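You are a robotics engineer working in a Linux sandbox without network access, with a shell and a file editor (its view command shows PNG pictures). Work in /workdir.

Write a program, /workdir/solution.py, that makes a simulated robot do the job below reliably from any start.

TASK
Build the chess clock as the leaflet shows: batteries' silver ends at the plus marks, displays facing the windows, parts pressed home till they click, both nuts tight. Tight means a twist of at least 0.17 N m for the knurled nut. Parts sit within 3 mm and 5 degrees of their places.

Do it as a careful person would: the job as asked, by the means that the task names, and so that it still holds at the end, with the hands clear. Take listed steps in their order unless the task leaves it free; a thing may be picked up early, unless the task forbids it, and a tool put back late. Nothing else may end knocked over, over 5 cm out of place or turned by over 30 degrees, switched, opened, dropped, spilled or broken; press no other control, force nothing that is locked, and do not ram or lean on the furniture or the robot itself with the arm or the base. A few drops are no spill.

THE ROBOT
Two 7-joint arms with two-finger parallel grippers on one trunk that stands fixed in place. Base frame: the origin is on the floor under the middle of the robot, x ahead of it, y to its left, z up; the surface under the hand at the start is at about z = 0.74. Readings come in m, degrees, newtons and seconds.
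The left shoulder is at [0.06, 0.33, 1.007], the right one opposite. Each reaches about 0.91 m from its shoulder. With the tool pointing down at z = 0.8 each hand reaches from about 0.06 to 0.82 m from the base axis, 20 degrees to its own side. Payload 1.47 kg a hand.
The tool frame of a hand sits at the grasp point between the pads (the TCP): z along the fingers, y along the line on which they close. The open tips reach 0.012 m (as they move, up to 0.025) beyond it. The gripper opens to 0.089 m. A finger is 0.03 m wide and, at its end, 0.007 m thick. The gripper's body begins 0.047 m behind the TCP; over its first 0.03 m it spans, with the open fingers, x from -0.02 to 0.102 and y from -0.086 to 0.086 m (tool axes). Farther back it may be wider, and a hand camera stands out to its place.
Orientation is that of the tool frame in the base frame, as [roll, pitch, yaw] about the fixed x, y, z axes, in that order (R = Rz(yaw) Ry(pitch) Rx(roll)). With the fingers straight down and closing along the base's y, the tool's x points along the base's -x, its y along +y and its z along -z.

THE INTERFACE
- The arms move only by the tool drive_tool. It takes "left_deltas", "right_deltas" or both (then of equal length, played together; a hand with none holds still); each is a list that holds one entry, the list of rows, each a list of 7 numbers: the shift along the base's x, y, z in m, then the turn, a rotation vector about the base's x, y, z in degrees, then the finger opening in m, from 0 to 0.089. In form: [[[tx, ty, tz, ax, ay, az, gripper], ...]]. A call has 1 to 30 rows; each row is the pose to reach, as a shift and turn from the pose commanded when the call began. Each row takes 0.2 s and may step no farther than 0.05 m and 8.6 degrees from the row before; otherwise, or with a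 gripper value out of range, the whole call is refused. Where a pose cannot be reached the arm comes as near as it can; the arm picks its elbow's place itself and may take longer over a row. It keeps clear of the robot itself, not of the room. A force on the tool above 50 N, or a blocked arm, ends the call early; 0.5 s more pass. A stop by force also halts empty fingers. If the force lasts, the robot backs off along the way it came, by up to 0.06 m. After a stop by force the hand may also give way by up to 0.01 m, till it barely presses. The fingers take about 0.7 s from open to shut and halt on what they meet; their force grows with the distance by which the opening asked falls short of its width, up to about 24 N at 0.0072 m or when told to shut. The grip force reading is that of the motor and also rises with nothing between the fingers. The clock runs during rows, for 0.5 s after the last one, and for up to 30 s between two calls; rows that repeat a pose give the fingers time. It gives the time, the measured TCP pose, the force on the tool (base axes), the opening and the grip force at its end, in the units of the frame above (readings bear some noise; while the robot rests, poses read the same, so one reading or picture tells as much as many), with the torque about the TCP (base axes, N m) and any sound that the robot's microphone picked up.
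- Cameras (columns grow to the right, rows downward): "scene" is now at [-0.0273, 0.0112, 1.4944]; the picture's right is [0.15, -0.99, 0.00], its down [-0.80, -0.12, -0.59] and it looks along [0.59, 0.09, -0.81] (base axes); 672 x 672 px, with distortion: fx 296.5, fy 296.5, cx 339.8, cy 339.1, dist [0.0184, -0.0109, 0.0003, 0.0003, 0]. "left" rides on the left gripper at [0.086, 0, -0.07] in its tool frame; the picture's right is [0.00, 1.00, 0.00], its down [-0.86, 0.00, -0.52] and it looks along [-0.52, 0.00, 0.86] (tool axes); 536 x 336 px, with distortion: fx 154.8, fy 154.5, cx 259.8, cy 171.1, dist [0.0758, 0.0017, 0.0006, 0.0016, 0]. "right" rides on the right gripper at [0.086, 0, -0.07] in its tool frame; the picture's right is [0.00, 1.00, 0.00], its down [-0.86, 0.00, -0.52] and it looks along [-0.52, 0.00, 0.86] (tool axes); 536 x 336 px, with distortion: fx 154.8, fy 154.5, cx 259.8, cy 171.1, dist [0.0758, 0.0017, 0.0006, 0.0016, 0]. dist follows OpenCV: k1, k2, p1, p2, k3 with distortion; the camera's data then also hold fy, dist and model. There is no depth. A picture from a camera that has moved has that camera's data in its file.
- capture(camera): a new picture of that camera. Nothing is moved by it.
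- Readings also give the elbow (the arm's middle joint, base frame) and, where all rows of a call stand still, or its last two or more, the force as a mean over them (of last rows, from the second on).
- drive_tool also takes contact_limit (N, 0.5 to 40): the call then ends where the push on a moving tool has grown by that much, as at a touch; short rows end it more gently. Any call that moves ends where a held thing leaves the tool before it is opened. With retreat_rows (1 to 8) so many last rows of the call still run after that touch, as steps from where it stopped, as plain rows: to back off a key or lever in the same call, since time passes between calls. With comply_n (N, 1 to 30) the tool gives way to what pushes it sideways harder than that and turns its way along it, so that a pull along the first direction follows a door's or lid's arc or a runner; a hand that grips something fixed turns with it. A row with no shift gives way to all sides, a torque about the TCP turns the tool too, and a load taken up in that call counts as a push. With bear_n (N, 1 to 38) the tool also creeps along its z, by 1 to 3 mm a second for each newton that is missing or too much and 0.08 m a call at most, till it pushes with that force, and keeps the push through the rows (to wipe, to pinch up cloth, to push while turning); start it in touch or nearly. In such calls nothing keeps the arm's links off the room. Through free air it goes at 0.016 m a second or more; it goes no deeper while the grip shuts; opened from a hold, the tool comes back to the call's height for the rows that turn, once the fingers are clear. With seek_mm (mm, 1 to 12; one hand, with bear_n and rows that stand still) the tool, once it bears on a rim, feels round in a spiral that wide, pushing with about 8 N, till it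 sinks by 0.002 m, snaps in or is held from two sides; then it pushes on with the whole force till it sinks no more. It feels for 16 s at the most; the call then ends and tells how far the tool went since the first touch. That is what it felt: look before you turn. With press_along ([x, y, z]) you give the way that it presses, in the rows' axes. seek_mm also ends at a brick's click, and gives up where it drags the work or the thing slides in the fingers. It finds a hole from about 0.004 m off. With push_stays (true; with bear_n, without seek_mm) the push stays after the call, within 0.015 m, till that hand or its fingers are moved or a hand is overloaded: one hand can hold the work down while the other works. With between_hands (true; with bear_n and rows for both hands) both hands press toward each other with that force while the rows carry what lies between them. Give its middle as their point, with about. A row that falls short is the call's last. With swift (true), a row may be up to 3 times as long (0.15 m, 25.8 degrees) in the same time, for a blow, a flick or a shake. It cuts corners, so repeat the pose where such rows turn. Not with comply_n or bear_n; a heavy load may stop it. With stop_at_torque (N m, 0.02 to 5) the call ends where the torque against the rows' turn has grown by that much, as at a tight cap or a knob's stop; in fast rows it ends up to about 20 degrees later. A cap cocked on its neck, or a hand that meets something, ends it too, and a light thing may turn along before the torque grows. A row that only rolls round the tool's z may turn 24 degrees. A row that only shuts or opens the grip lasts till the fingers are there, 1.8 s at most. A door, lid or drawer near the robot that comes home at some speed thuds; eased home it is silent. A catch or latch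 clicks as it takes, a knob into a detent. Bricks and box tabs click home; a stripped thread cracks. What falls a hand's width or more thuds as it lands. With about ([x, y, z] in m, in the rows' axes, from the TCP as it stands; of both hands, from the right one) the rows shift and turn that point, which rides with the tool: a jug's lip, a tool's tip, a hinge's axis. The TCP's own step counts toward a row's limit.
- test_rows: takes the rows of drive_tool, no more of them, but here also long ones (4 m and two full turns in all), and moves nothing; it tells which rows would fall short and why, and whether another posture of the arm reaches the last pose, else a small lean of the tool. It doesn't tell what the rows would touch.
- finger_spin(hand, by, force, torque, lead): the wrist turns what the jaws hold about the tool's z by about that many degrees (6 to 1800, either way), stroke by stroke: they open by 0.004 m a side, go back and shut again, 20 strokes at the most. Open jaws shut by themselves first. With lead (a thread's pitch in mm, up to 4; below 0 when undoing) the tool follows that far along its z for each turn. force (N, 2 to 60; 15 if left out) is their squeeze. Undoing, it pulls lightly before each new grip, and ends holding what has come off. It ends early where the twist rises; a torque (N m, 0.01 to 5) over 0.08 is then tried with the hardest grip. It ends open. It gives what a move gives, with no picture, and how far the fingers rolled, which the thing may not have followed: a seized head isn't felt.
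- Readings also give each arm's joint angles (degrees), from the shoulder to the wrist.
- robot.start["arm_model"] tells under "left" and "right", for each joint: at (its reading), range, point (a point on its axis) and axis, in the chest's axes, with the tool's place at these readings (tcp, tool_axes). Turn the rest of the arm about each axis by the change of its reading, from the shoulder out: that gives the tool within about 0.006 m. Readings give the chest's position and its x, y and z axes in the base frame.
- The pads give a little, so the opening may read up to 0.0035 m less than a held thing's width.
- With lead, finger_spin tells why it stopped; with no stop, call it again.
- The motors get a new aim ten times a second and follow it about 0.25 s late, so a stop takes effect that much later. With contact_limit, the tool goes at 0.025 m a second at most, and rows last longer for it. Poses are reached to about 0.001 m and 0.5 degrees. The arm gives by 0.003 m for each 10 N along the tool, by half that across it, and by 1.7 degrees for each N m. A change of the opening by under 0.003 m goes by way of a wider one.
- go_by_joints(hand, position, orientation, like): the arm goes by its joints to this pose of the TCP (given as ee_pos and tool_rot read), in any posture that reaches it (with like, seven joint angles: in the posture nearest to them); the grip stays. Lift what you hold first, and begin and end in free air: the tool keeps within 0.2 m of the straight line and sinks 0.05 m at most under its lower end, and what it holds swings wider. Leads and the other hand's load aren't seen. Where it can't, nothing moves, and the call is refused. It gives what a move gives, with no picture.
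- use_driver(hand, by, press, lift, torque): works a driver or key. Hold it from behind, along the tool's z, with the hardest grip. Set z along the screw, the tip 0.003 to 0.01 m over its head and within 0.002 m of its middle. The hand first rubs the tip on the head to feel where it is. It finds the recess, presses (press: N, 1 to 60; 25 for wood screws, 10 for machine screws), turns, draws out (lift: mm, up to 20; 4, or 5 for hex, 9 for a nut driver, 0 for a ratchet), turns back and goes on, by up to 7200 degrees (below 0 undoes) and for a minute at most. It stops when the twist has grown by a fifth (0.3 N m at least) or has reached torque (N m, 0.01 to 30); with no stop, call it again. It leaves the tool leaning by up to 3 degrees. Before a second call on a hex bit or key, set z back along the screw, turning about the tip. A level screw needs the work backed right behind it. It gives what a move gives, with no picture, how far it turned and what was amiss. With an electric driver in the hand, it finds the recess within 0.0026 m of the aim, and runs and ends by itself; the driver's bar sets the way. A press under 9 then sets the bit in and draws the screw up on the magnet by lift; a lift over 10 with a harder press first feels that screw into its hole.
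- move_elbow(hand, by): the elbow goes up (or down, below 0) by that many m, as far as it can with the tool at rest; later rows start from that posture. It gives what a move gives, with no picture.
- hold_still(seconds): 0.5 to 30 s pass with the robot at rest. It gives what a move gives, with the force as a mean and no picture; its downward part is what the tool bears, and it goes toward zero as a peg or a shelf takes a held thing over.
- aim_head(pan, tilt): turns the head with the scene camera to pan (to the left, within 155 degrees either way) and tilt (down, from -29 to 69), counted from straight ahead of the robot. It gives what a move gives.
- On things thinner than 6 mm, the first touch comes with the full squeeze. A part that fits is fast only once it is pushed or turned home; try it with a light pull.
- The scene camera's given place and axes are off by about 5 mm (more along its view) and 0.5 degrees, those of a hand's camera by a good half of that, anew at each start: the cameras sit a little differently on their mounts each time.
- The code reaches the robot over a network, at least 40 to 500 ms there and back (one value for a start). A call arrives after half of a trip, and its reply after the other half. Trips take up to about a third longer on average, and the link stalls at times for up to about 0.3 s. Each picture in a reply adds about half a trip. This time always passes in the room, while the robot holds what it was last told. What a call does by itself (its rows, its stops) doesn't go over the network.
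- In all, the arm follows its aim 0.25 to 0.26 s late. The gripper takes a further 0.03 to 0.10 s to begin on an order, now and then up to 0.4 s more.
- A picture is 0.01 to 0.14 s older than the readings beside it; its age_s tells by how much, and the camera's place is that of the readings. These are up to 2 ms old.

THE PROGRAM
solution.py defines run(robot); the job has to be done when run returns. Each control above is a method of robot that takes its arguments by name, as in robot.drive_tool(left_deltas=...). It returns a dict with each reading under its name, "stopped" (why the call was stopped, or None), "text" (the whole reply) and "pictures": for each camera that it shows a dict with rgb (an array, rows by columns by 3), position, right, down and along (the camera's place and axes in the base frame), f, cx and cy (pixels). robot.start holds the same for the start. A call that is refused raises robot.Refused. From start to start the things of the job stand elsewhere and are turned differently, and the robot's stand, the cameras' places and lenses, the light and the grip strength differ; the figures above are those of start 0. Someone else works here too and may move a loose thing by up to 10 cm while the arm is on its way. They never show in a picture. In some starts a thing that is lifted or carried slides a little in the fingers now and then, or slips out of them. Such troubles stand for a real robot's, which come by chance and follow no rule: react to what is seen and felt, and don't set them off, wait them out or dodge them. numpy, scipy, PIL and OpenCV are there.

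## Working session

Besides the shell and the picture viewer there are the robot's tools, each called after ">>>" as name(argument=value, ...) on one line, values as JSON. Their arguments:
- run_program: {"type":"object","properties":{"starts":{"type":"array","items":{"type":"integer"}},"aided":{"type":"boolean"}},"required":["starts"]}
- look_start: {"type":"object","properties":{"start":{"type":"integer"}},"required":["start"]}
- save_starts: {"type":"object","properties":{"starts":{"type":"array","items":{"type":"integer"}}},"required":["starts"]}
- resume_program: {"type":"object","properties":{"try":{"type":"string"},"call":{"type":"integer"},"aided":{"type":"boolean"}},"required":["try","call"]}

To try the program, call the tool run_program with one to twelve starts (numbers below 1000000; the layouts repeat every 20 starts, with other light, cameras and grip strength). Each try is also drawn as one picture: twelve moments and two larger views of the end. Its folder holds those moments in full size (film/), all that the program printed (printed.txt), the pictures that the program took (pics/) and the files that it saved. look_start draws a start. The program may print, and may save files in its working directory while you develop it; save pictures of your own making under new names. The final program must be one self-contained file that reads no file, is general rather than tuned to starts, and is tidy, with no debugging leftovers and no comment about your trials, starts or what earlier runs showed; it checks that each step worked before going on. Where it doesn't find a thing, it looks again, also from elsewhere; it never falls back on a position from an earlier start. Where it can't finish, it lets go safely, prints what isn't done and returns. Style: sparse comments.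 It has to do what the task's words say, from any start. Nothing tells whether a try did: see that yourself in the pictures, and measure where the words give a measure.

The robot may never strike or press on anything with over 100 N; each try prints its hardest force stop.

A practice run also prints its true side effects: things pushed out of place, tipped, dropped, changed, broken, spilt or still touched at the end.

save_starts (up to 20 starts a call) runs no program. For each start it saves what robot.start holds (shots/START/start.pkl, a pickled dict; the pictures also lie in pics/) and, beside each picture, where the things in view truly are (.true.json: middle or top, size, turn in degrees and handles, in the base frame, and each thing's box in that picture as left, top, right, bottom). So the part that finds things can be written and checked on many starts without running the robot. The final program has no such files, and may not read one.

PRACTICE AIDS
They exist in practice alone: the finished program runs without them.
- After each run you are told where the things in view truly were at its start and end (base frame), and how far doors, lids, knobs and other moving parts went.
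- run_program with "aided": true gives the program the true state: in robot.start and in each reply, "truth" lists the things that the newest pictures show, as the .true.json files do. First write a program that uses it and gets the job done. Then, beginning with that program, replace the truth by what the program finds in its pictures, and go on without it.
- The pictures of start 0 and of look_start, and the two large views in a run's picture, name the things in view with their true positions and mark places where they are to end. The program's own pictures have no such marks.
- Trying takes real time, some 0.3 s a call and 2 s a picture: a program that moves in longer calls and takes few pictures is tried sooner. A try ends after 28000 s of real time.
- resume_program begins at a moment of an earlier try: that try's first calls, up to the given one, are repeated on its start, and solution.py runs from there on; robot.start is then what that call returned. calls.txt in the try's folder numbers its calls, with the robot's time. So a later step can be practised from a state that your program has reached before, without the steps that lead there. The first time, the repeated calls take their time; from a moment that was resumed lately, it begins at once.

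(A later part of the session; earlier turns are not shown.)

View /workdir/v/all.png

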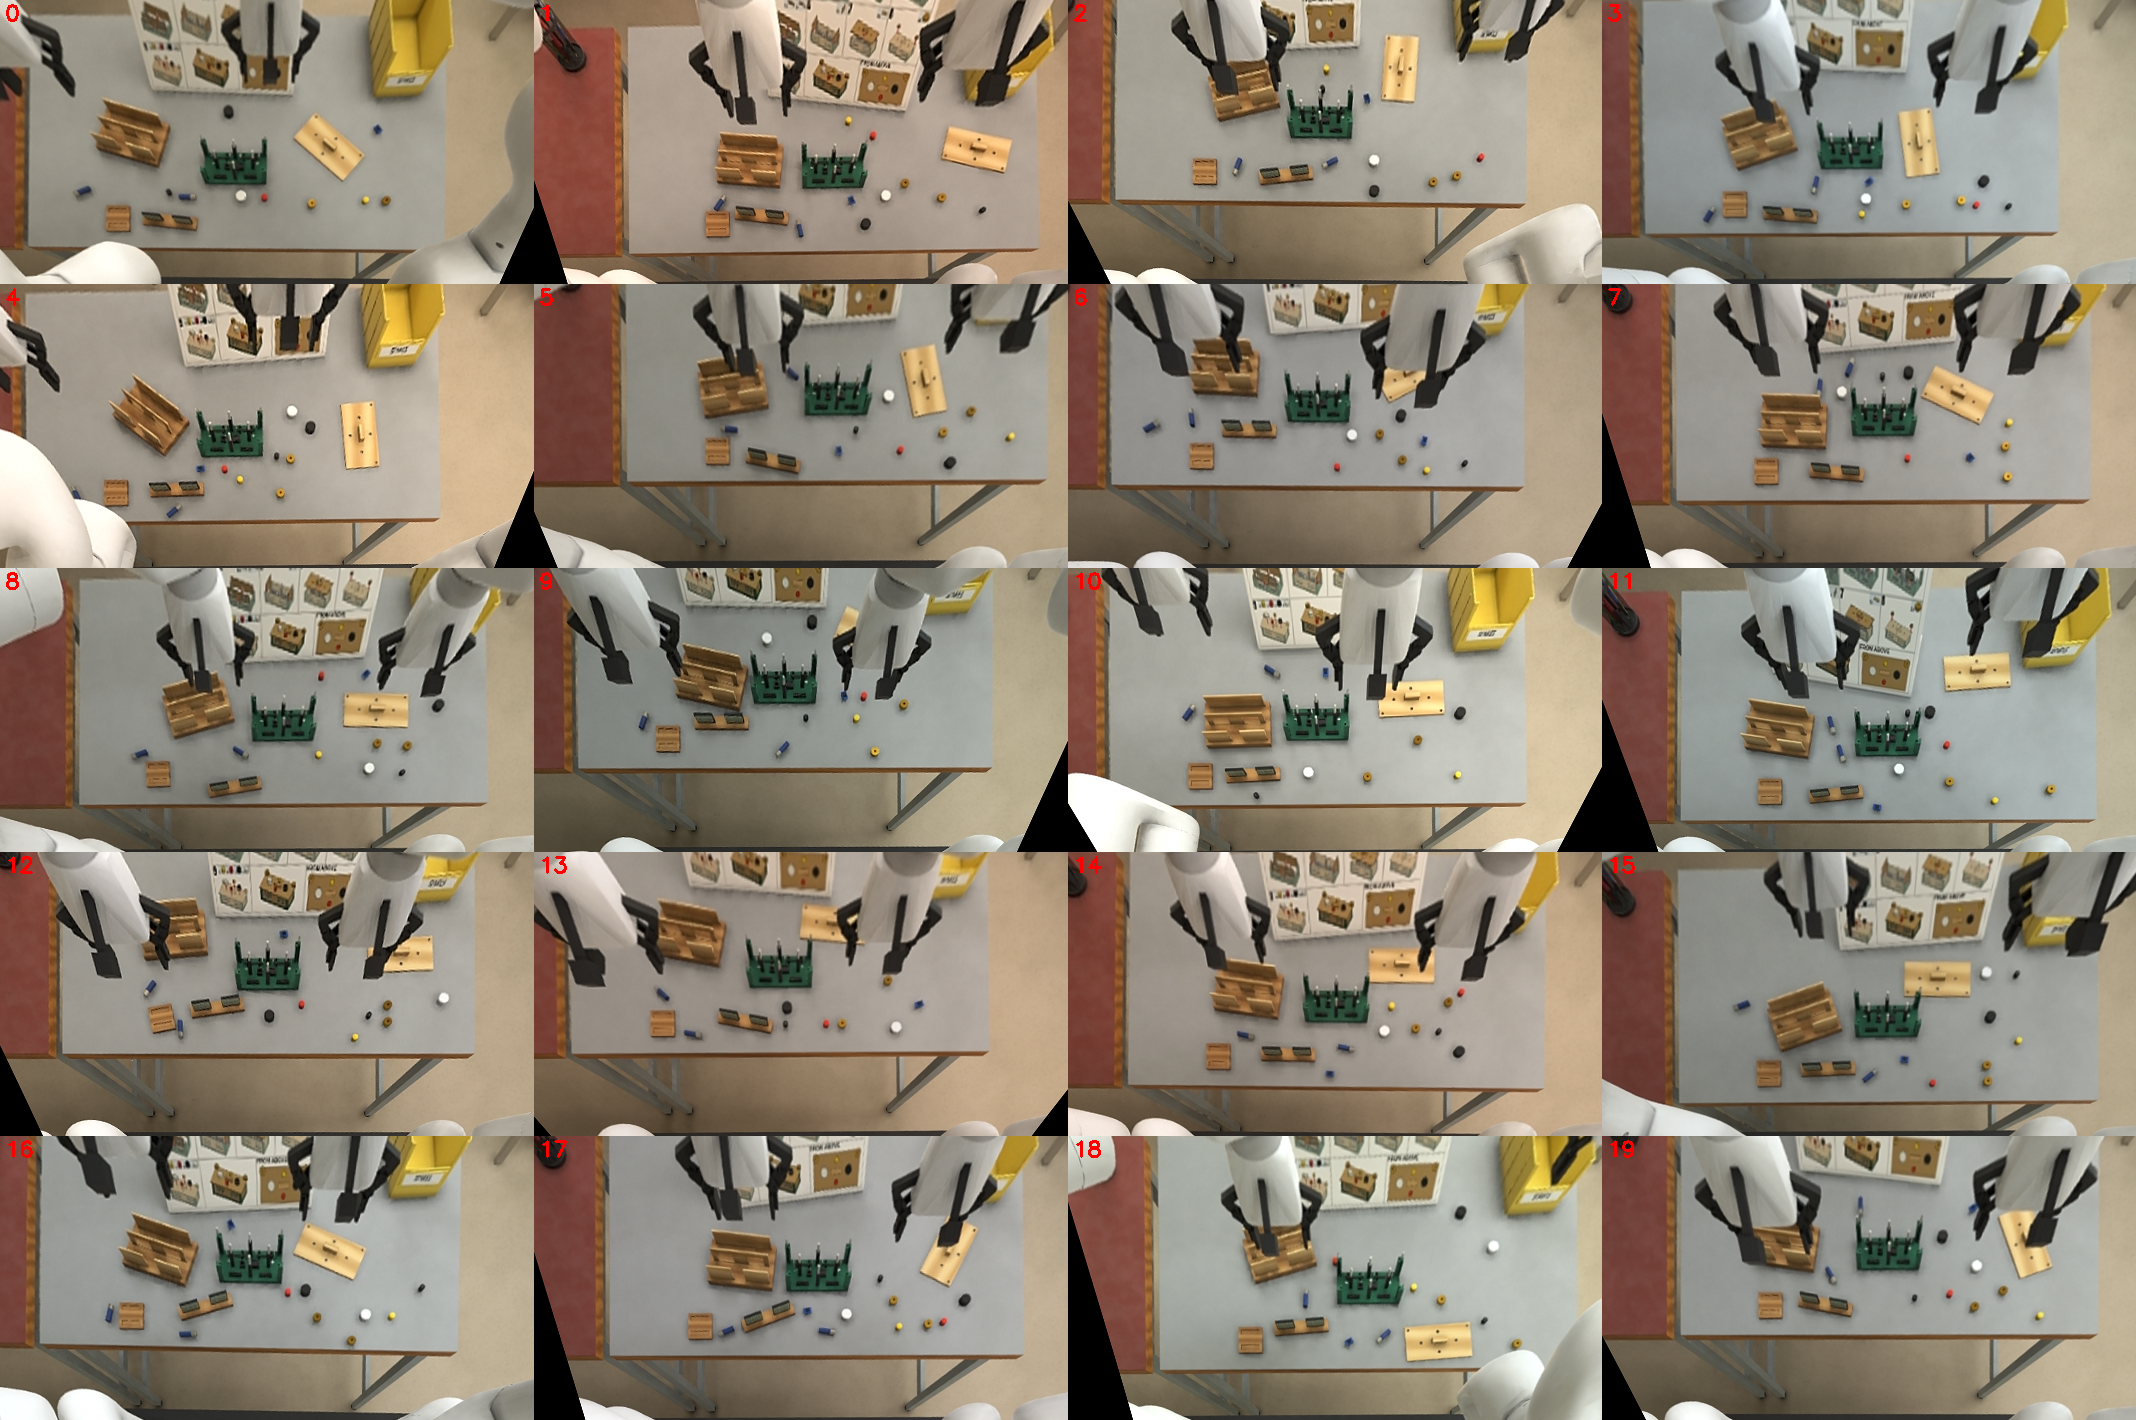

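```bash
cd /workdir; cat > tl.py <<'E'
import pickle,json,cv2,numpy as np,glob,os
def ray(p,u,v):
    K=np.array([[p['f'],0,p['cx']],[0,p['fy'],p['cy']],[0,0,1.]])
    xy=cv2.undistortPointsIter(np.array([[[u,v]]],float),K,np.array(p['dist'],float),None,None,(3,50,1e-9))[0,0]
    d=xy[0]*np.array(p['right'])+xy[1]*np.array(p['down'])+np.array(p['along'])
    return d/np.linalg.norm(d)
def atz(p,u,v,z):
    d=ray(p,u,v);o=np.array(p['position']);return o+d*(z-o[2])/d[2]
def tri(obs):
    A=np.zeros((3,3));b=np.zeros(3)
    for p,u,v in obs:
        d=ray(p,u,v);M=np.eye(3)-np.outer(d,d);A+=M;b+=M@np.array(p['position'])
    return np.linalg.solve(A,b)
def proj(p,P):
    P=np.asarray(P,float)-np.array(p['position'])
    z=P@np.array(p['along']);x=P@np.array(p['right'])/z;y=P@np.array(p['down'])/z
    k1,k2,p1,p2,k3=p['dist'];r2=x*x+y*y;k=1+k1*r2+k2*r2*r2
    return np.stack([(x*k+2*p1*x*y+p2*(r2+2*x*x))*p['f']+p['cx'],(y*k+p1*(r2+2*y*y)+2*p2*x*y)*p['fy']+p['cy']],-1)
def load(f):
    f=f.replace('.png','');p=json.load(open(f+'.json'));p['rgb']=cv2.imread(f+'.png')[:,:,::-1].copy()
    for k in ('position','right','down','along','dist'):p[k]=np.array(p[k],float)
    return p
def start(s): return pickle.load(open(f'/workdir/shots/{s}/start.pkl','rb'))
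def warp(p,o,ex,ey,w,h,res):
    I,J=np.meshgrid(np.arange(int(h/res))*res,np.arange(int(w/res))*res,indexing='ij')
    uv=proj(p,np.array(o)+J[...,None]*np.array(ex)+I[...,None]*np.array(ey)).astype('f')
    return cv2.remap(p['rgb'],uv[...,0],uv[...,1],cv2.INTER_CUBIC)
def save(n,im): cv2.imwrite('/workdir/v/'+n+'.png',im[:,:,::-1] if im.ndim==3 else im)
def grid(ims,n):
    h=max(i.shape[0] for i in ims);w=max(i.shape[1] for i in ims)
    ims=[np.pad(i,((0,h-i.shape[0]),(0,w-i.shape[1]),(0,0))) for i in ims]
    ims=ims+[np.zeros_like(ims[0])]*(-len(ims)%n)
    return np.vstack([np.hstack(ims[k:k+n]) for k in range(0,len(ims),n)])
E
python3 -c "
from tl import *
d=start(0);p=d['pictures']['scene']
a=atz(p,280,285,.745);b=atz(p,396,300,.745);print(a,b)
for z in (1.0,1.03,1.06,1.1): print(atz(p,281.5,193,z))
print(atz(p,339,345,.745))
"
```

```text
[0.72635018 0.34231686 0.745     ] [ 0.71316836 -0.07567243  0.745     ]
[0.88347604 0.33715622 1.        ]
[0.82821051 0.31737732 1.03      ]
[0.77294497 0.29759842 1.06      ]
[0.69925759 0.27122656 1.1       ]
[0.49505772 0.09152001 0.745     ]
```

```bash
cd /workdir; mkdir -p ex; cat > ex/base.py <<'E'
import numpy as np, cv2, time, pickle
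from scipy.spatial.transform import Rotation as Rot

def tool(yaw=0., lean=0.):
    return Rot.from_euler('z', yaw, degrees=True) * Rot.from_euler('y', lean, degrees=True) * Rot.from_euler('xyz', [180, 0, 180], degrees=True)

class Arm:
    def __init__(s, robot, side):
        s.r = robot; s.side = side; s.take(robot.start); s.p = s.pos.copy(); s.R = s.rot; s.g = min(s.width, .089)
    def take(s, o):
        s.o = o
        s.pos = np.array(o[s.side + '_ee_pos']); s.rot = Rot.from_euler('xyz', o[s.side + '_tool_rot'], degrees=True)
        s.width = o[s.side + '_width']; s.f = np.array(o[s.side + '_ft_force'])
    def rows(s, rows, **k):
        o = s.r.drive_tool(**{s.side + '_deltas': [[[float(x) for x in r] for r in rows]]}, **k)
        s.take(o)
        if o['stopped'] or 'bear_n' in k:
            print('STOP', o['stopped']); s.p = s.pos.copy(); s.R = s.rot
        else:
            s.p = s.p + rows[-1][:3]; s.R = Rot.from_rotvec(rows[-1][3:6], degrees=True) * s.R
        s.g = rows[-1][6]
        return o
    def go(s, p=None, R=None, g=None, v=.04, hold=0, **k):
        p = s.p if p is None else np.array(p, float); R = s.R if R is None else R; g = s.g if g is None else g
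        while True:
            d = p - s.p; w = (R * s.R.inv()).as_rotvec(degrees=True)
            n = max(1, int(np.ceil(max(np.linalg.norm(d) / v, np.linalg.norm(w) / 8))))
            rows = [[*(d * min(i, n) / n), *(w * min(i, n) / n), g] for i in range(1, min(n + hold, 30) + 1)]
            o = s.rows(rows, **k)
            if n <= 30 or o['stopped']: return o
E
cat ex/base.py - > solution.py <<'E'

def run(robot):
    L, R = Arm(robot, 'left'), Arm(robot, 'right')
    t=time.time()
    o=L.go([.35,.55,1.05])
    print(o['text'],list(o['pictures']),list(o),time.time()-t)
    b = np.array([.72, .133, .745]); up = np.array([.57, 0, .82]); n = np.array([-.82, 0, .57])
    T = tool(0, -50)
    for h in (.25,.15,.06):
        for y in (-.12,0,.12):
            cam = b + up*h + [0,y,0] + n*.125
            o=R.go(cam - T.apply([.086,0,-.07]), T)
            print(R.pos,R.p,o['right_joint angles'],list(o['pictures']),time.time()-t)
            if 'right' not in o['pictures']: robot.capture(camera='right')
    R.go([.5,.09,.92],tool(0))
    robot.capture(camera='right')
    c=np.array([.495,.09,0])
    for yaw in (0,-45,-90,0,45,90,135,180):
        T=tool(yaw)
        for off in (0,.05):
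            o=R.go(c+[0,0,.85]-T.apply([.086-off,0,0]),T)
            print(yaw,R.pos,R.p,o['right_joint angles'],time.time()-t)
            o=robot.capture(camera='right')
    print(o['text'],o.get('truth'))
E
```

```text
(no output)
```

>>> run_program(starts=[0], aided=true)

```text
start 0: the program ran to its end; ended at 51 s after 53 calls; force stops 0; side effects: none; picture: runs/003_start0/film.png
truly, at the start (base frame, m): window panel middle [0.575, 0.405, 0.769], turned -106.0 degrees; long panel middle [0.623, 0.391, 0.769], turned -106.0 degrees; short panel middle [0.541, 0.469, 0.769], turned -106.0 degrees; short panel middle [0.512, 0.369, 0.769], turned -106.0 degrees; top panel middle [0.553, -0.177, 0.749], turned -131.0 degrees; timer module middle [0.602, -0.32, 0.747], turned -145.0 degrees; buzzer middle [0.41, 0.296, 0.748], turned -109.0 degrees; battery middle [0.399, 0.242, 0.747], turned -91.0 degrees; display module middle [0.332, 0.336, 0.762], turned -96.0 degrees; battery middle [0.414, 0.557, 0.747], turned 112.0 degrees; display module middle [0.323, 0.251, 0.762], turned -96.0 degrees; knurled nut middle [0.38, -0.126, 0.746], turned -55.0 degrees; knurled nut middle [0.391, -0.344, 0.746], turned 54.0 degrees; large button middle [0.401, 0.083, 0.748], turned 116.0 degrees; large button middle [0.652, 0.122, 0.748], turned -139.0 degrees; small button middle [0.398, 0.014, 0.748], turned 22.0 degrees
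truly, at the end (base frame, m): window panel middle [0.575, 0.405, 0.769], turned -106.0 degrees; long panel middle [0.623, 0.391, 0.769], turned -106.0 degrees; short panel middle [0.541, 0.469, 0.769], turned -106.0 degrees; short panel middle [0.512, 0.369, 0.769], turned -106.0 degrees; top panel middle [0.553, -0.177, 0.749], turned -131.0 degrees; timer module middle [0.602, -0.32, 0.747], turned -145.0 degrees; buzzer middle [0.41, 0.296, 0.748], turned -109.0 degrees; battery middle [0.399, 0.242, 0.747], turned -91.0 degrees; display module middle [0.332, 0.336, 0.762], turned -96.0 degrees; battery middle [0.414, 0.557, 0.747], turned 112.0 degrees; display module middle [0.323, 0.251, 0.762], turned -96.0 degrees; knurled nut middle [0.38, -0.126, 0.746], turned -55.0 degrees; knurled nut middle [0.391, -0.344, 0.746], turned 54.0 degrees; large button middle [0.401, 0.083, 0.748], turned 116.0 degrees; large button middle [0.652, 0.122, 0.748], turned -139.0 degrees; small button middle [0.398, 0.014, 0.748], turned 22.0 degrees
52] [0.409 0.09  0.85 ] [-32.9, 98.4, 108.3, 115.3, -89.2, 115.2, -175.7] 46.16458296775818
180 [ 0.4643 -0.0871  0.8446] [0.459 0.09  0.85 ] [-32.1, 100.7, 109.6, 115.2, -90.8, 117.3, -175.3] 47.23748064041138
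taken [{'name': 'window panel', 'centre': [0.575, 0.405, 0.769], 'size': [0.163, 0.004, 0.05], 'yaw': -106.0, 'tilt': 0, 'foot_top_z': [0.744, 0.794]}, {'name': 'long panel', 'centre': [0.623, 0.391, 0.769], 'size': [0.163, 0.004, 0.05], 'yaw': -106.0, 'tilt': 0, 'foot_top_z': [0.744, 0.794]}, {'name': 'short panel', 'centre': [0.541, 0.469, 0.769], 'size': [0.07, 0.004, 0.05], 'yaw': -106.0, 'tilt': 0, 'foot_top_z': [0.744, 0.794]}, {'name': 'short panel', 'centre': [0.512, 0.369, 0.769], 'size': [0.07, 0.004, 0.05], 'yaw': -106.0, 'tilt': 0, 'foot_top_z': [0.744, 0.794]}, {'name': 'top panel', 'centre': [0.553, -0.177, 0.749], 'size': [0.194, 0.1, 0.019], 'yaw': -131.0, 'tilt': 0, 'foot_top_z': [0.74, 0.759]}, {'name': 'timer module', 'centre': [0.602, -0.32, 0.747], 'size': [0.024, 0.016, 0.013], 'yaw': -145.0, 'tilt': 0, 'foot_top_z': [0.74, 0.753]}, {'name': 'buzzer', 'centre': [0.41, 0.296, 0.748], 'size': [0.015, 0.015, 0.016], 'yaw': -109.0, 'tilt': 0, 'foot_top_z': [0.74, 0.756]}, {'name': 'battery', 'centre': [0.399, 0.242, 0.747], 'size': [0.05, 0.014, 0.014], 'yaw': -91.0, 'tilt': 0, 'foot_top_z': [0.74, 0.754]}, {'name': 'display module', 'centre': [0.332, 0.336, 0.762], 'size': [0.052, 0.007, 0.038], 'yaw': -96.0, 'tilt': 0, 'foot_top_z': [0.743, 0.781]}, {'name': 'battery', 'centre': [0.414, 0.557, 0.747], 'size': [0.05, 0.014, 0.014], 'yaw': 112.0, 'tilt': 0, 'foot_top_z': [0.74, 0.754]}, {'name': 'display module', 'centre': [0.323, 0.251, 0.762], 'size': [0.052, 0.007, 0.038], 'yaw': -96.0, 'tilt': 0, 'foot_top_z': [0.743, 0.781]}, {'name': 'knurled nut', 'centre': [0.38, -0.126, 0.746], 'size': [0.025, 0.025, 0.013], 'yaw': -55.0, 'tilt': 0, 'foot_top_z': [0.74, 0.753]}, {'name': 'knurled nut', 'centre': [0.391, -0.344, 0.746], 'size': [0.025, 0.025, 0.013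], 'yaw': 54.0, 'tilt': 0, 'foot_top_z': [0.74, 0.753]}, {'name': 'large button', 'centre': [0.401, 0.083, 0.748], 'size': [0.03, 0.03, 0.016], 'yaw': 116.0, 'tilt': 0, 'foot_top_z': [0.74, 0.756]}, {'name': 'large button', 'centre': [0.652, 0.122, 0.748], 'size': [0.03, 0.03, 0.016], 'yaw': -139.0, 'tilt': 0, 'foot_top_z': [0.74, 0.756]}, {'name': 'small button', 'centre': [0.398, 0.014, 0.748], 'size': [0.017, 0.017, 0.016], 'yaw': 22.0, 'tilt': 0, 'foot_top_z': [0.74, 0.756]}]
```

```bash
cd /workdir; cut -c1-600 runs/003_start0/printed.txt | head -60; ls runs/003_start0 runs/003_start0/pics | head -30; head -5 runs/003_start0/calls.txt | cut -c1-300
```

```text
t: 1.5
left_ee_pos: [0.353, 0.5512, 1.0487]
left_tool_rot: [-179.9, 0.1, 179.9]
left_ft_force: [0.4, -0.2, -0.4]
left_ft_torque: [-0.03, 0.0, -0.04]
left_width: 0.0887
left_grip_force: 0.1
left_joint angles: [-37.5, -21.8, 0.3, 125.1, 0.3, 76.8, 142.7]
left_elbow: [0.0111, 0.2935, 1.2988]
right_ee_pos: [0.5167, 0.0042, 0.9859]
right_tool_rot: [180.0, 0.0, 180.0]
right_ft_force: [0.9, -1.0, -0.5]
right_ft_torque: [-0.02, 0.02, -0.02]
right_width: 0.0886
right_grip_force: 0.1
right_joint angles: [17.7, 19.2, 22.2, 90.6, -7.6, 71.6, -138.8]
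right_elbow: [0.1891, -0.2666, 1.2682]
left joints allow a turn about the tool's z of: [360.0, -40.0]
chest position: [0.0, -0.0, 1.007]
chest axes: [[1.0, 0.0, 0.0], [0.0, 1.0, 0.0], [0.0, 0.0, 1.0]]
head pan, tilt: [8.5, 53.7] [] ['stopped', 'text', 't', 'left_ee_pos', 'left_tool_rot', 'left_ft_force', 'left_ft_torque', 'left_width', 'left_grip_force', 'left_joint angles', 'left_elbow', 'right_ee_pos', 'right_tool_rot', 'right_ft_force', 'right_ft_torque', 'right_width', 'right_grip_force', 'right_joint angles', 'right_elbow', "left joints allow a turn about the tool's z of", 'chest position', 'chest axes', 'head pan, tilt', 'truth', 'pictures'] 0.6200239658355713
[0.8308 0.0125 1.0388] [0.86890285 0.013      1.04213469] [28.0, 63.7, 0.7, 25.8, -25.9, 51.9, -142.7] [] 1.9047095775604248
[0.8295 0.016  1.0379] [0.86890285 0.133      1.04213469] [28.8, 65.7, -0.9, 22.4, -23.9, 53.2, -143.4] [] 3.494506597518921
[0.8293 0.0168 1.0377] [0.86890285 0.253      1.04213469] [29.1, 65.0, -2.3, 23.7, -22.7, 52.5, -143.3] [] 6.495959997177124
[ 0.7732 -0.2262  0.9549] [0.81190285 0.013      0.96013469] [7.0, 28.0, -0.6, 100.7, -33.5, 7.8, -141.7] [] 8.831633567810059
[ 0.7743 -0.1089  0.9571] [0.81190285 0.133      0.96013469] [21.5, 33.1, -5.1, 90.8, -38.1, 16.3, -128.5] [] 10.863991975784302
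[0.774  0.011  0.9574] [0.81190285 0.253      0.96013469] [32.5, 43.4, -6.4, 73.1, -35.8, 27.8, -123.7] [] 13.079463958740234
[ 0.7239 -0.2275  0.8806] [0.76060285 0.013      0.88633469] [23.8, 30.3, -23.3, 111.0, -53.7, -7.4, -115.8] [] 14.815288543701172
[ 0.7229 -0.1075  0.8789] [0.76060285 0.133      0.88633469] [39.1, 34.8, -26.1, 104.3, -45.7, 1.7, -111.7] [] 16.36417865753174
[0.7212 0.0102 0.8809] [0.76060285 0.253      0.88633469] [44.3, 41.6, -20.2, 90.0, -41.6, 14.9, -108.9] [] 18.631654500961304
0 [ 0.5394 -0.1523  0.8483] [0.581 0.09  0.85 ] [20.3, 19.3, -0.7, 111.5, 2.5, 53.9, -161.7] 22.741502046585083
0 [ 0.4904 -0.1509  0.8454] [0.531 0.09  0.85 ] [21.3, 12.1, 0.6, 122.5, 2.4, 50.3, -159.6] 24.29722499847412
-45 [ 0.5154 -0.2121  0.8456] [0.55581118 0.02918882 0.85      ] [18.3, 11.6, -5.6, 123.6, 7.4, 47.9, -127.2] 26.152032613754272
-45 [ 0.4797 -0.1759  0.8444] [0.52045584 0.06454416 0.85      ] [21.5, 7.5, -3.1, 129.4, 6.9, 45.7, -121.6] 28.089420557022095
-90 [ 0.4562 -0.2367  0.8447] [0.495 0.004 0.85 ] [18.5, -1.2, -7.2, 140.9, 7.9, 39.6, -84.6] 29.616135597229004
-90 [ 0.4561 -0.1866  0.8433] [0.495 0.054 0.85 ] [21.7, 1.1, -3.6, 138.6, 7.9, 39.1, -78.0] 30.875682830810547
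0 [ 0.5426 -0.1497  0.8459] [0.581 0.09  0.85 ] [18.7, 20.2, 1.2, 110.7, 2.0, 53.8, -161.2] 33.43004059791565
0 [ 0.491  -0.1506  0.8458] [0.531 0.09  0.85 ] [19.4, 12.0, 2.4, 122.5, 2.2, 50.1, -159.4] 34.76111340522766
45 [ 0.517  -0.09    0.8461] [0.55581118 0.15081118 0.85      ] [-19.5, 32.4, 54.7, 108.9, -31.7, 60.6, -175.2] 36.384976863861084
45 [ 0.4813 -0.122   0.8453] [0.52045584 0.11545584 0.85      ] [-33.2, 27.4, 64.7, 120.2, -31.5, 56.9, -175.3] 38.8444390296936
90 [ 0.4635 -0.0804  0.8459] [0.495 0.176 0.85 ] [-33.0, 95.1, 106.3, 115.1, -87.4, 111.7, -175.2] 40.50953555107117
90 [ 0.4634 -0.0862  0.8454] [0.495 0.126 0.85 ] [-33.2, 96.9, 107.3, 115.3, -88.2, 113.7, -175.6] 41.71468377113342
135 [ 0.4634 -0.0861  0.8453] [0.43418882 0.15081118 0.85      ] [-33.2, 96.9, 107.3, 115.3, -88.1, 113.7, -175.6] 43.06674146652222
135 [ 0.4633 -0.0871  0.8452] [0.46954416 0.11545584 0.85      ] [-32.9, 98.5, 108.3, 115.4, -89.2, 115.1, -175.7] 45.04920220375061
180 [ 0.4635 -0.0872  0.8452] [0.409 0.09  0.85 ] [-32.9, 98.4, 108.3, 115.3, -89.2, 115.2, -175.7] 46.16458296775818
180 [ 0.4643 -0.0871  0.8446] [0.459 0.09  0.85 ] [-32.1, 100.7, 109.6, 115.2, -90.8, 117.3, -175.3] 47.23748064041138
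taken [{'name': 'window panel', 'centre': [0.575, 0.405, 0.769], 'size': [0.163, 0.004, 0.05], 'yaw': -106.0, 'tilt': 0, 'foot_top_z': [0.744, 0.794]}, {'name': 'long panel', 'centre': [0.623, 0.391, 0.769], 'size': [0.163, 0.004, 0.05], 'yaw': -106.0, 'tilt': 0, 'foot_top_z': [0.744, 0.794]}, {'name': 'short panel', 'centre': [0.541, 0.469, 0.769], 'size': [0.07, 0.004, 0.05], 'yaw': -106.0, 'tilt': 0, 'foot_top_z': [0.744, 0.794]}, {'name': 'short panel', 'centre': [0.512, 0.369, 0.769], 'size': [0.07, 0.004, 0.05], 'yaw': -106.0, 'tilt': 0, 'foot_top_z': [0.744, 0.794]}, {'name': 'top panel
runs/003_start0:
calls.txt
film
film.png
pics
printed.txt
solution.py

runs/003_start0/pics:
000_left.json
000_left.png
000_right.json
000_right.png
000_scene.json
000_scene.png
003_right.json
003_right.png
006_right.json
006_right.png
008_right.json
008_right.png
010_right.json
010_right.png
013_right.json
013_right.png
015_right.json
015_right.png
017_right.json
017_right.png
020_right.json
1 1.5 s drive_tool
2 4.2 s drive_tool
3 4.4 s capture
4 5.6 s drive_tool
5 5.8 s capture
```

View /workdir/runs/003_start0/film.png

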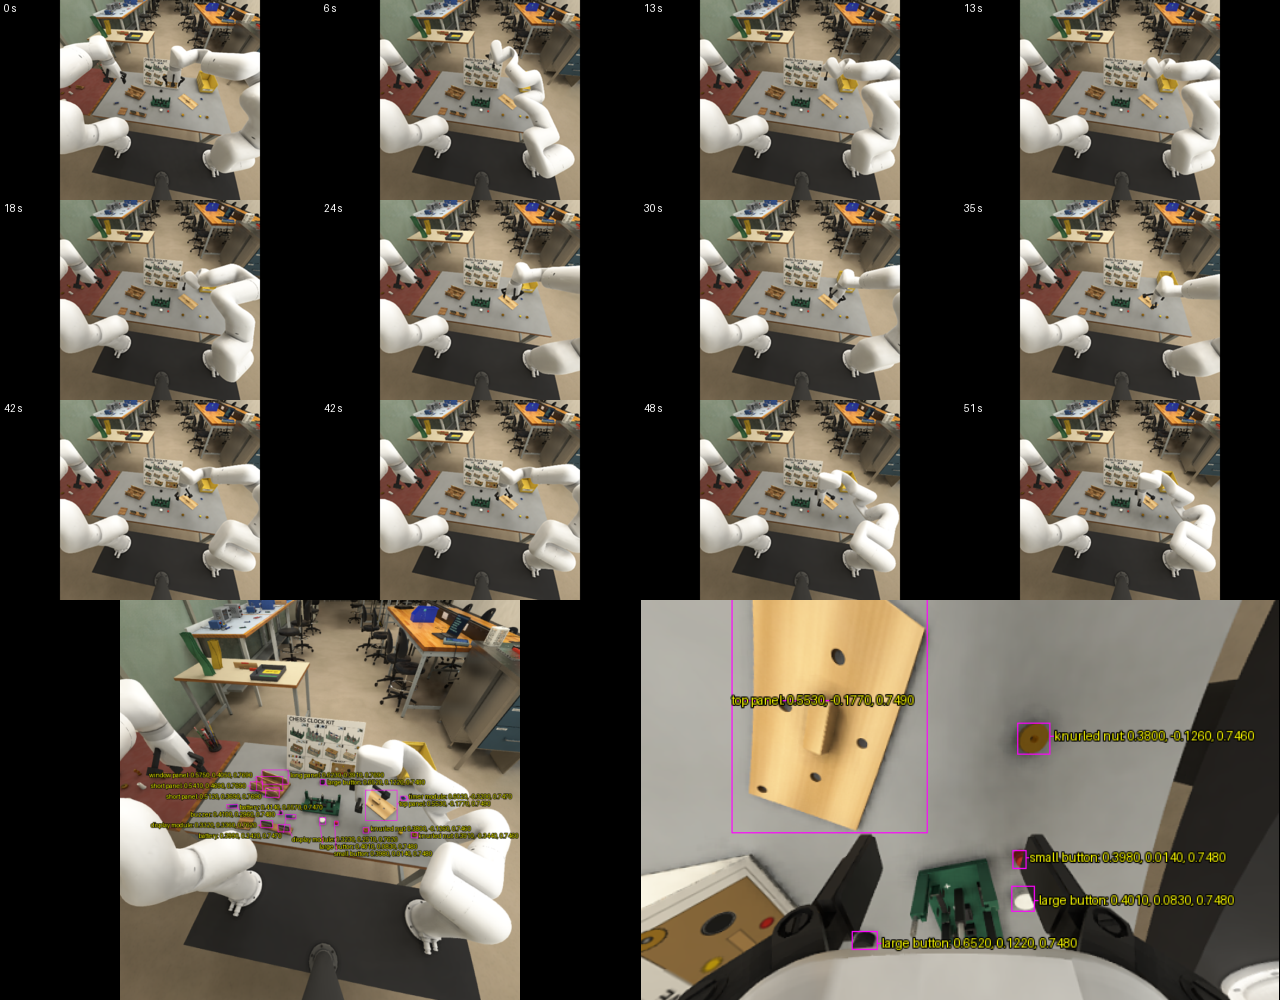

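```bash
cd /workdir; python3 - <<'E'
import re
s=open('ex/base.py').read()
s=s.replace("""        s.g = rows[-1][6]
""","""        if np.linalg.norm(s.p-s.pos)>.005 or (s.R*s.rot.inv()).magnitude()>.03:
            print('SHORT',s.p,s.pos,[l for l in o['text'].split('\\n') if l.split(':')[0] not in s.r.start]); s.p = s.pos.copy(); s.R = s.rot
        s.g = rows[-1][6]
""").replace("hold=0","hold=2")
open('ex/base.py','w').write(s)
from tl import *
d=start(11);p=d['pictures']['scene']
save('a',cv2.resize(p['rgb'][100:400,150:550],None,fx=2,fy=2,interpolation=cv2.INTER_CUBIC))
E
```

```text
(no output)
```

View /workdir/v/a.png

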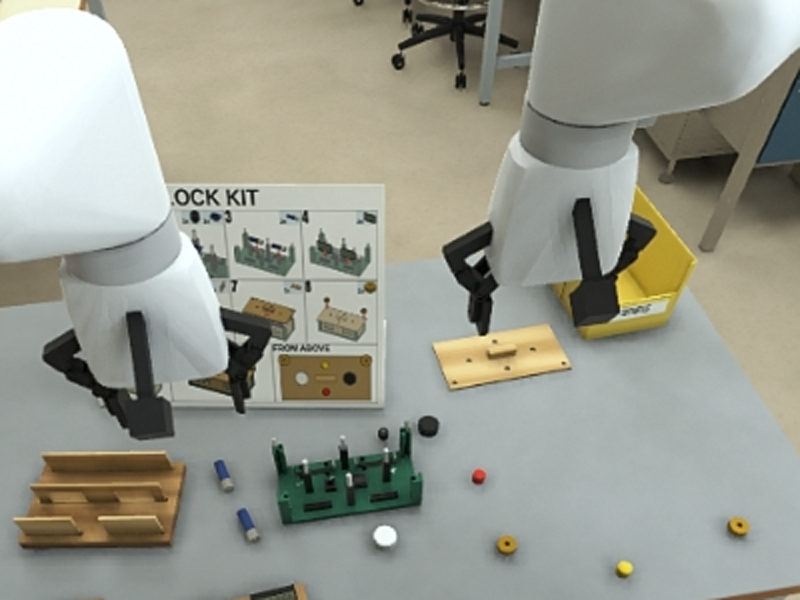

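```bash
cd /workdir; python3 - <<'E'
from tl import *
d=start(11);p=d['pictures']['scene']
f=lambda u,v:(150+u/2,100+v/2)
a=atz(p,*f(383,405),.745);b=atz(p,*f(103,405),.745);print(a,b,np.linalg.norm(a-b))
e=(b-a)/np.linalg.norm(a-b)
r=ray(p,*f(384,185));t=((a-p['position'])@e)/(r@e);print(p['position']+t*r, e)
for z in (.95,.97,1.0): print(atz(p,*f(384,185),z))
print(atz(p,*f(349,490),.745))
E
```

```text
[ 0.61330075 -0.12447331  0.745     ] [0.6807045  0.28093166 0.745     ] 0.41097014325723175
[ 0.67053645 -0.13398948  1.05637118] [0.16401132 0.98645846 0.        ]
[ 0.84115236 -0.16369376  0.95      ]
[ 0.80907301 -0.15810873  0.97      ]
[ 0.76095398 -0.1497312   1.        ]
[ 0.47235621 -0.05420728  0.745     ]
```

```bash
cd /workdir; cat ex/base.py - > solution.py <<'E'

def run(robot):
    L, R = Arm(robot, 'left'), Arm(robot, 'right')
    t=time.time()
    R.go([.35,-.55,1.05])
    Z=Rot.from_euler('z',-9.4,degrees=True)
    b = np.array([.647, .078, .745]); up = Z.apply([.5, 0, .866]); n = Z.apply([-.866, 0, .5]); e=Z.apply([0,1,0])
    T = tool(-9.4, -45)
    for h in (.225,.14,.075):
        for y in (.15,.05,-.05,-.15):
            cam = b + up*h + e*y + n*.10
            if h<.1: T=tool(-9.4,-50); cam+=n*.01
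            o=L.go(cam - T.apply([.086,0,-.07]), T)
            print(L.pos,L.p,o['left_joint angles'])
            robot.capture(camera='left')
    L.go([.5,0,.95],tool(0))
    robot.capture(camera='left')
    c=np.array([.472,-.054,0])
    for yaw in (0,45,90,135,180,225,270,315):
        T=tool(yaw)
        for off in (0,.06):
            o=L.go(c+[0,0,.84]-T.apply([.086-off,0,0]),T)
            print(yaw,L.pos,L.p,o['left_joint angles'])
            o=robot.capture(camera='left')
E
```

```text
(no output)
```

>>> run_program(starts=[11])

```text
start 11: the program ran to its end; ended at 65 s after 59 calls; force stops 0; side effects: none; picture: runs/004_start11/film.png
truly, at the start (base frame, m): window panel middle [0.51, 0.269, 0.769], turned -99.0 degrees; long panel middle [0.56, 0.261, 0.769], turned -99.0 degrees; short panel middle [0.469, 0.328, 0.769], turned -99.0 degrees; short panel middle [0.453, 0.226, 0.769], turned -99.0 degrees; top panel middle [0.69, -0.319, 0.749], turned 93.0 degrees; timer module middle [0.285, -0.021, 0.747], turned 82.0 degrees; buzzer middle [0.562, -0.112, 0.748], turned 18.0 degrees; battery middle [0.529, 0.115, 0.747], turned -165.0 degrees; display module middle [0.321, 0.144, 0.762], turned -85.0 degrees; battery middle [0.445, 0.086, 0.747], turned -161.0 degrees; display module middle [0.329, 0.059, 0.762], turned -85.0 degrees; knurled nut middle [0.359, -0.235, 0.746], turned -129.0 degrees; knurled nut middle [0.336, -0.532, 0.746], turned 94.0 degrees; large button middle [0.396, -0.085, 0.748], turned -145.0 degrees; large button middle [0.568, -0.178, 0.748], turned 168.0 degrees; small button middle [0.469, -0.227, 0.748], turned 84.0 degrees
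truly, at the end (base frame, m): window panel middle [0.51, 0.269, 0.769], turned -99.0 degrees; long panel middle [0.56, 0.261, 0.769], turned -99.0 degrees; short panel middle [0.453, 0.226, 0.769], turned -99.0 degrees; top panel middle [0.69, -0.319, 0.749], turned 93.0 degrees; timer module middle [0.285, -0.021, 0.747], turned 82.0 degrees; buzzer middle [0.562, -0.112, 0.748], turned 18.0 degrees; battery middle [0.529, 0.115, 0.747], turned -165.0 degrees; display module middle [0.321, 0.144, 0.762], turned -85.0 degrees; battery middle [0.445, 0.086, 0.747], turned -161.0 degrees; display module middle [0.329, 0.059, 0.762], turned -85.0 degrees; knurled nut middle [0.359, -0.235, 0.746], turned -129.0 degrees; knurled nut middle [0.336, -0.532, 0.746], turned 94.0 degrees; large button middle [0.396, -0.085, 0.748], turned -145.0 degrees; large button middle [0.568, -0.178, 0.748], turned 168.0 degrees; small button middle [0.469, -0.227, 0.748], turned 84.0 degrees; small button middle [0.303, -0.368, 0.748], turned 179.0 degrees
] [0.76394925 0.21068077 0.92755371] [1.1, 30.0, 6.5, 104.7, -26.9, 0.6, -157.3]
[0.7479 0.1133 0.9253] [0.74761665 0.11202355 0.92755371] [21.4, 31.0, -7.0, 101.8, -30.8, 3.2, -142.5]
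[0.7323 0.0153 0.928 ] [0.73128406 0.01336634 0.92755371] [34.9, 34.9, -12.7, 94.3, -33.4, 9.8, -131.2]
[ 0.7151 -0.0848  0.9278] [ 0.71495146 -0.08529088  0.92755371] [44.6, 42.1, -14.7, 81.9, -31.1, 18.6, -125.9]
[0.7226 0.2193 0.8871] [0.721955   0.21763287 0.88583469] [26.3, 32.4, -28.3, 113.8, -47.1, -21.1, -128.1]
[0.7039 0.1196 0.8858] [0.70562241 0.11897565 0.88583469] [47.2, 34.9, -38.1, 114.6, -35.0, -16.8, -126.9]
[0.6901 0.0221 0.8849] [0.68928981 0.02031844 0.88583469] [59.5, 39.4, -41.0, 108.6, -29.5, -9.0, -121.8]
[ 0.6737 -0.0783  0.8848] [ 0.67295721 -0.07833878  0.88583469] [67.3, 45.8, -40.5, 97.9, -19.5, 1.2, -122.4]
0 [ 0.5598 -0.0529  0.8411] [ 0.558 -0.054  0.84 ] [46.8, 38.9, -12.4, 83.9, 9.0, 58.2, -147.8]
0 [ 0.4988 -0.0535  0.8416] [ 0.498 -0.054  0.84 ] [51.0, 29.7, -11.6, 98.5, 7.1, 52.5, -143.4]
45 [0.533  0.0071 0.8401] [0.53281118 0.00681118 0.84      ] [52.7, 29.2, -21.2, 101.3, 13.0, 51.9, -109.1]
45 [ 0.4919 -0.0348  0.8403] [ 0.49038478 -0.03561522  0.84      ] [59.4, 28.0, -21.9, 103.2, 12.9, 51.2, -103.4]
90 [0.4726 0.0317 0.8407] [0.472 0.032 0.84 ] [64.7, 19.2, -30.4, 117.7, 13.5, 46.2, -63.6]
90 [ 0.4712 -0.0272  0.8398] [ 0.472 -0.028  0.84 ] [67.7, 25.8, -29.6, 108.6, 16.4, 49.8, -60.0]
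135 [0.41   0.0075 0.8398] [0.41118882 0.00681118 0.84      ] [79.6, 14.5, -38.0, 125.1, 13.0, 44.4, -11.9]
135 [ 0.452  -0.0362  0.8399] [ 0.45361522 -0.03561522  0.84      ] [75.8, 26.1, -36.2, 110.2, 20.0, 50.2, -15.6]
180 [ 0.3865 -0.0541  0.8402] [ 0.386 -0.054  0.84 ] [92.2, 22.3, -45.2, 118.2, 21.5, 47.9, 34.4]
180 [ 0.4466 -0.0555  0.8404] [ 0.446 -0.054  0.84 ] [82.2, 29.7, -42.1, 107.6, 25.1, 52.3, 28.0]
225 [ 0.4114 -0.1149  0.8405] [ 0.41118882 -0.11481118  0.84      ] [92.0, 36.7, -48.1, 101.5, 32.1, 56.7, 76.1]
225 [ 0.4525 -0.0733  0.8393] [ 0.45361522 -0.07238478  0.84      ] [87.6, 36.7, -49.6, 102.7, 33.0, 56.5, 69.4]
270 [ 0.4712 -0.1403  0.8405] [ 0.472 -0.14   0.84 ] [85.0, 50.4, -52.5, 83.5, 41.9, 66.8, 115.8]
270 [ 0.4706 -0.0789  0.8411] [ 0.472 -0.08   0.84 ] [88.8, 43.3, -55.5, 97.3, 40.0, 61.4, 110.4]
315 [ 0.5324 -0.1158  0.8401] [ 0.53281118 -0.11481118  0.84      ] [77.4, 57.8, -56.7, 73.6, 47.7, 73.0, 155.2]
315 [ 0.4894 -0.0724  0.841 ] [ 0.49038478 -0.07238478  0.84      ] [89.5, 49.9, -62.2, 93.9, 47.5, 66.6, 150.1]
```

```bash
cd /workdir; mkdir -p keep; cp -r runs/004_start11/pics keep/004; python3 - <<'E'
from tl import *
from scipy.spatial.transform import Rotation as Rot
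fs=sorted(glob.glob('keep/004/*_left.png'))[1:]
Z=Rot.from_euler('z',-9.4,degrees=True)
b = np.array([.647, .078, .745]); up = Z.apply([.5, 0, .866]); n = Z.apply([-.866, 0, .5]); e=Z.apply([0,1,0])
ims=[];k=0
for h in (.215,.13,.05):
    for y in (.15,.05,-.05,-.15):
        ims.append(warp(load(fs[k]),b+up*(h+.055)+e*(y+.0625),-e,-up,.125,.11,.00025));k+=1
save('a',grid(ims,4))
save('b',grid([cv2.resize(load(f)['rgb'][::-1,::-1][80:,80:470],None,fx=1.7,fy=1.7,interpolation=cv2.INTER_CUBIC) for f in [fs[i] for i in (13,14,16,17,18,21,22,24,26)]],3))
E
```

```text
(no output)
```

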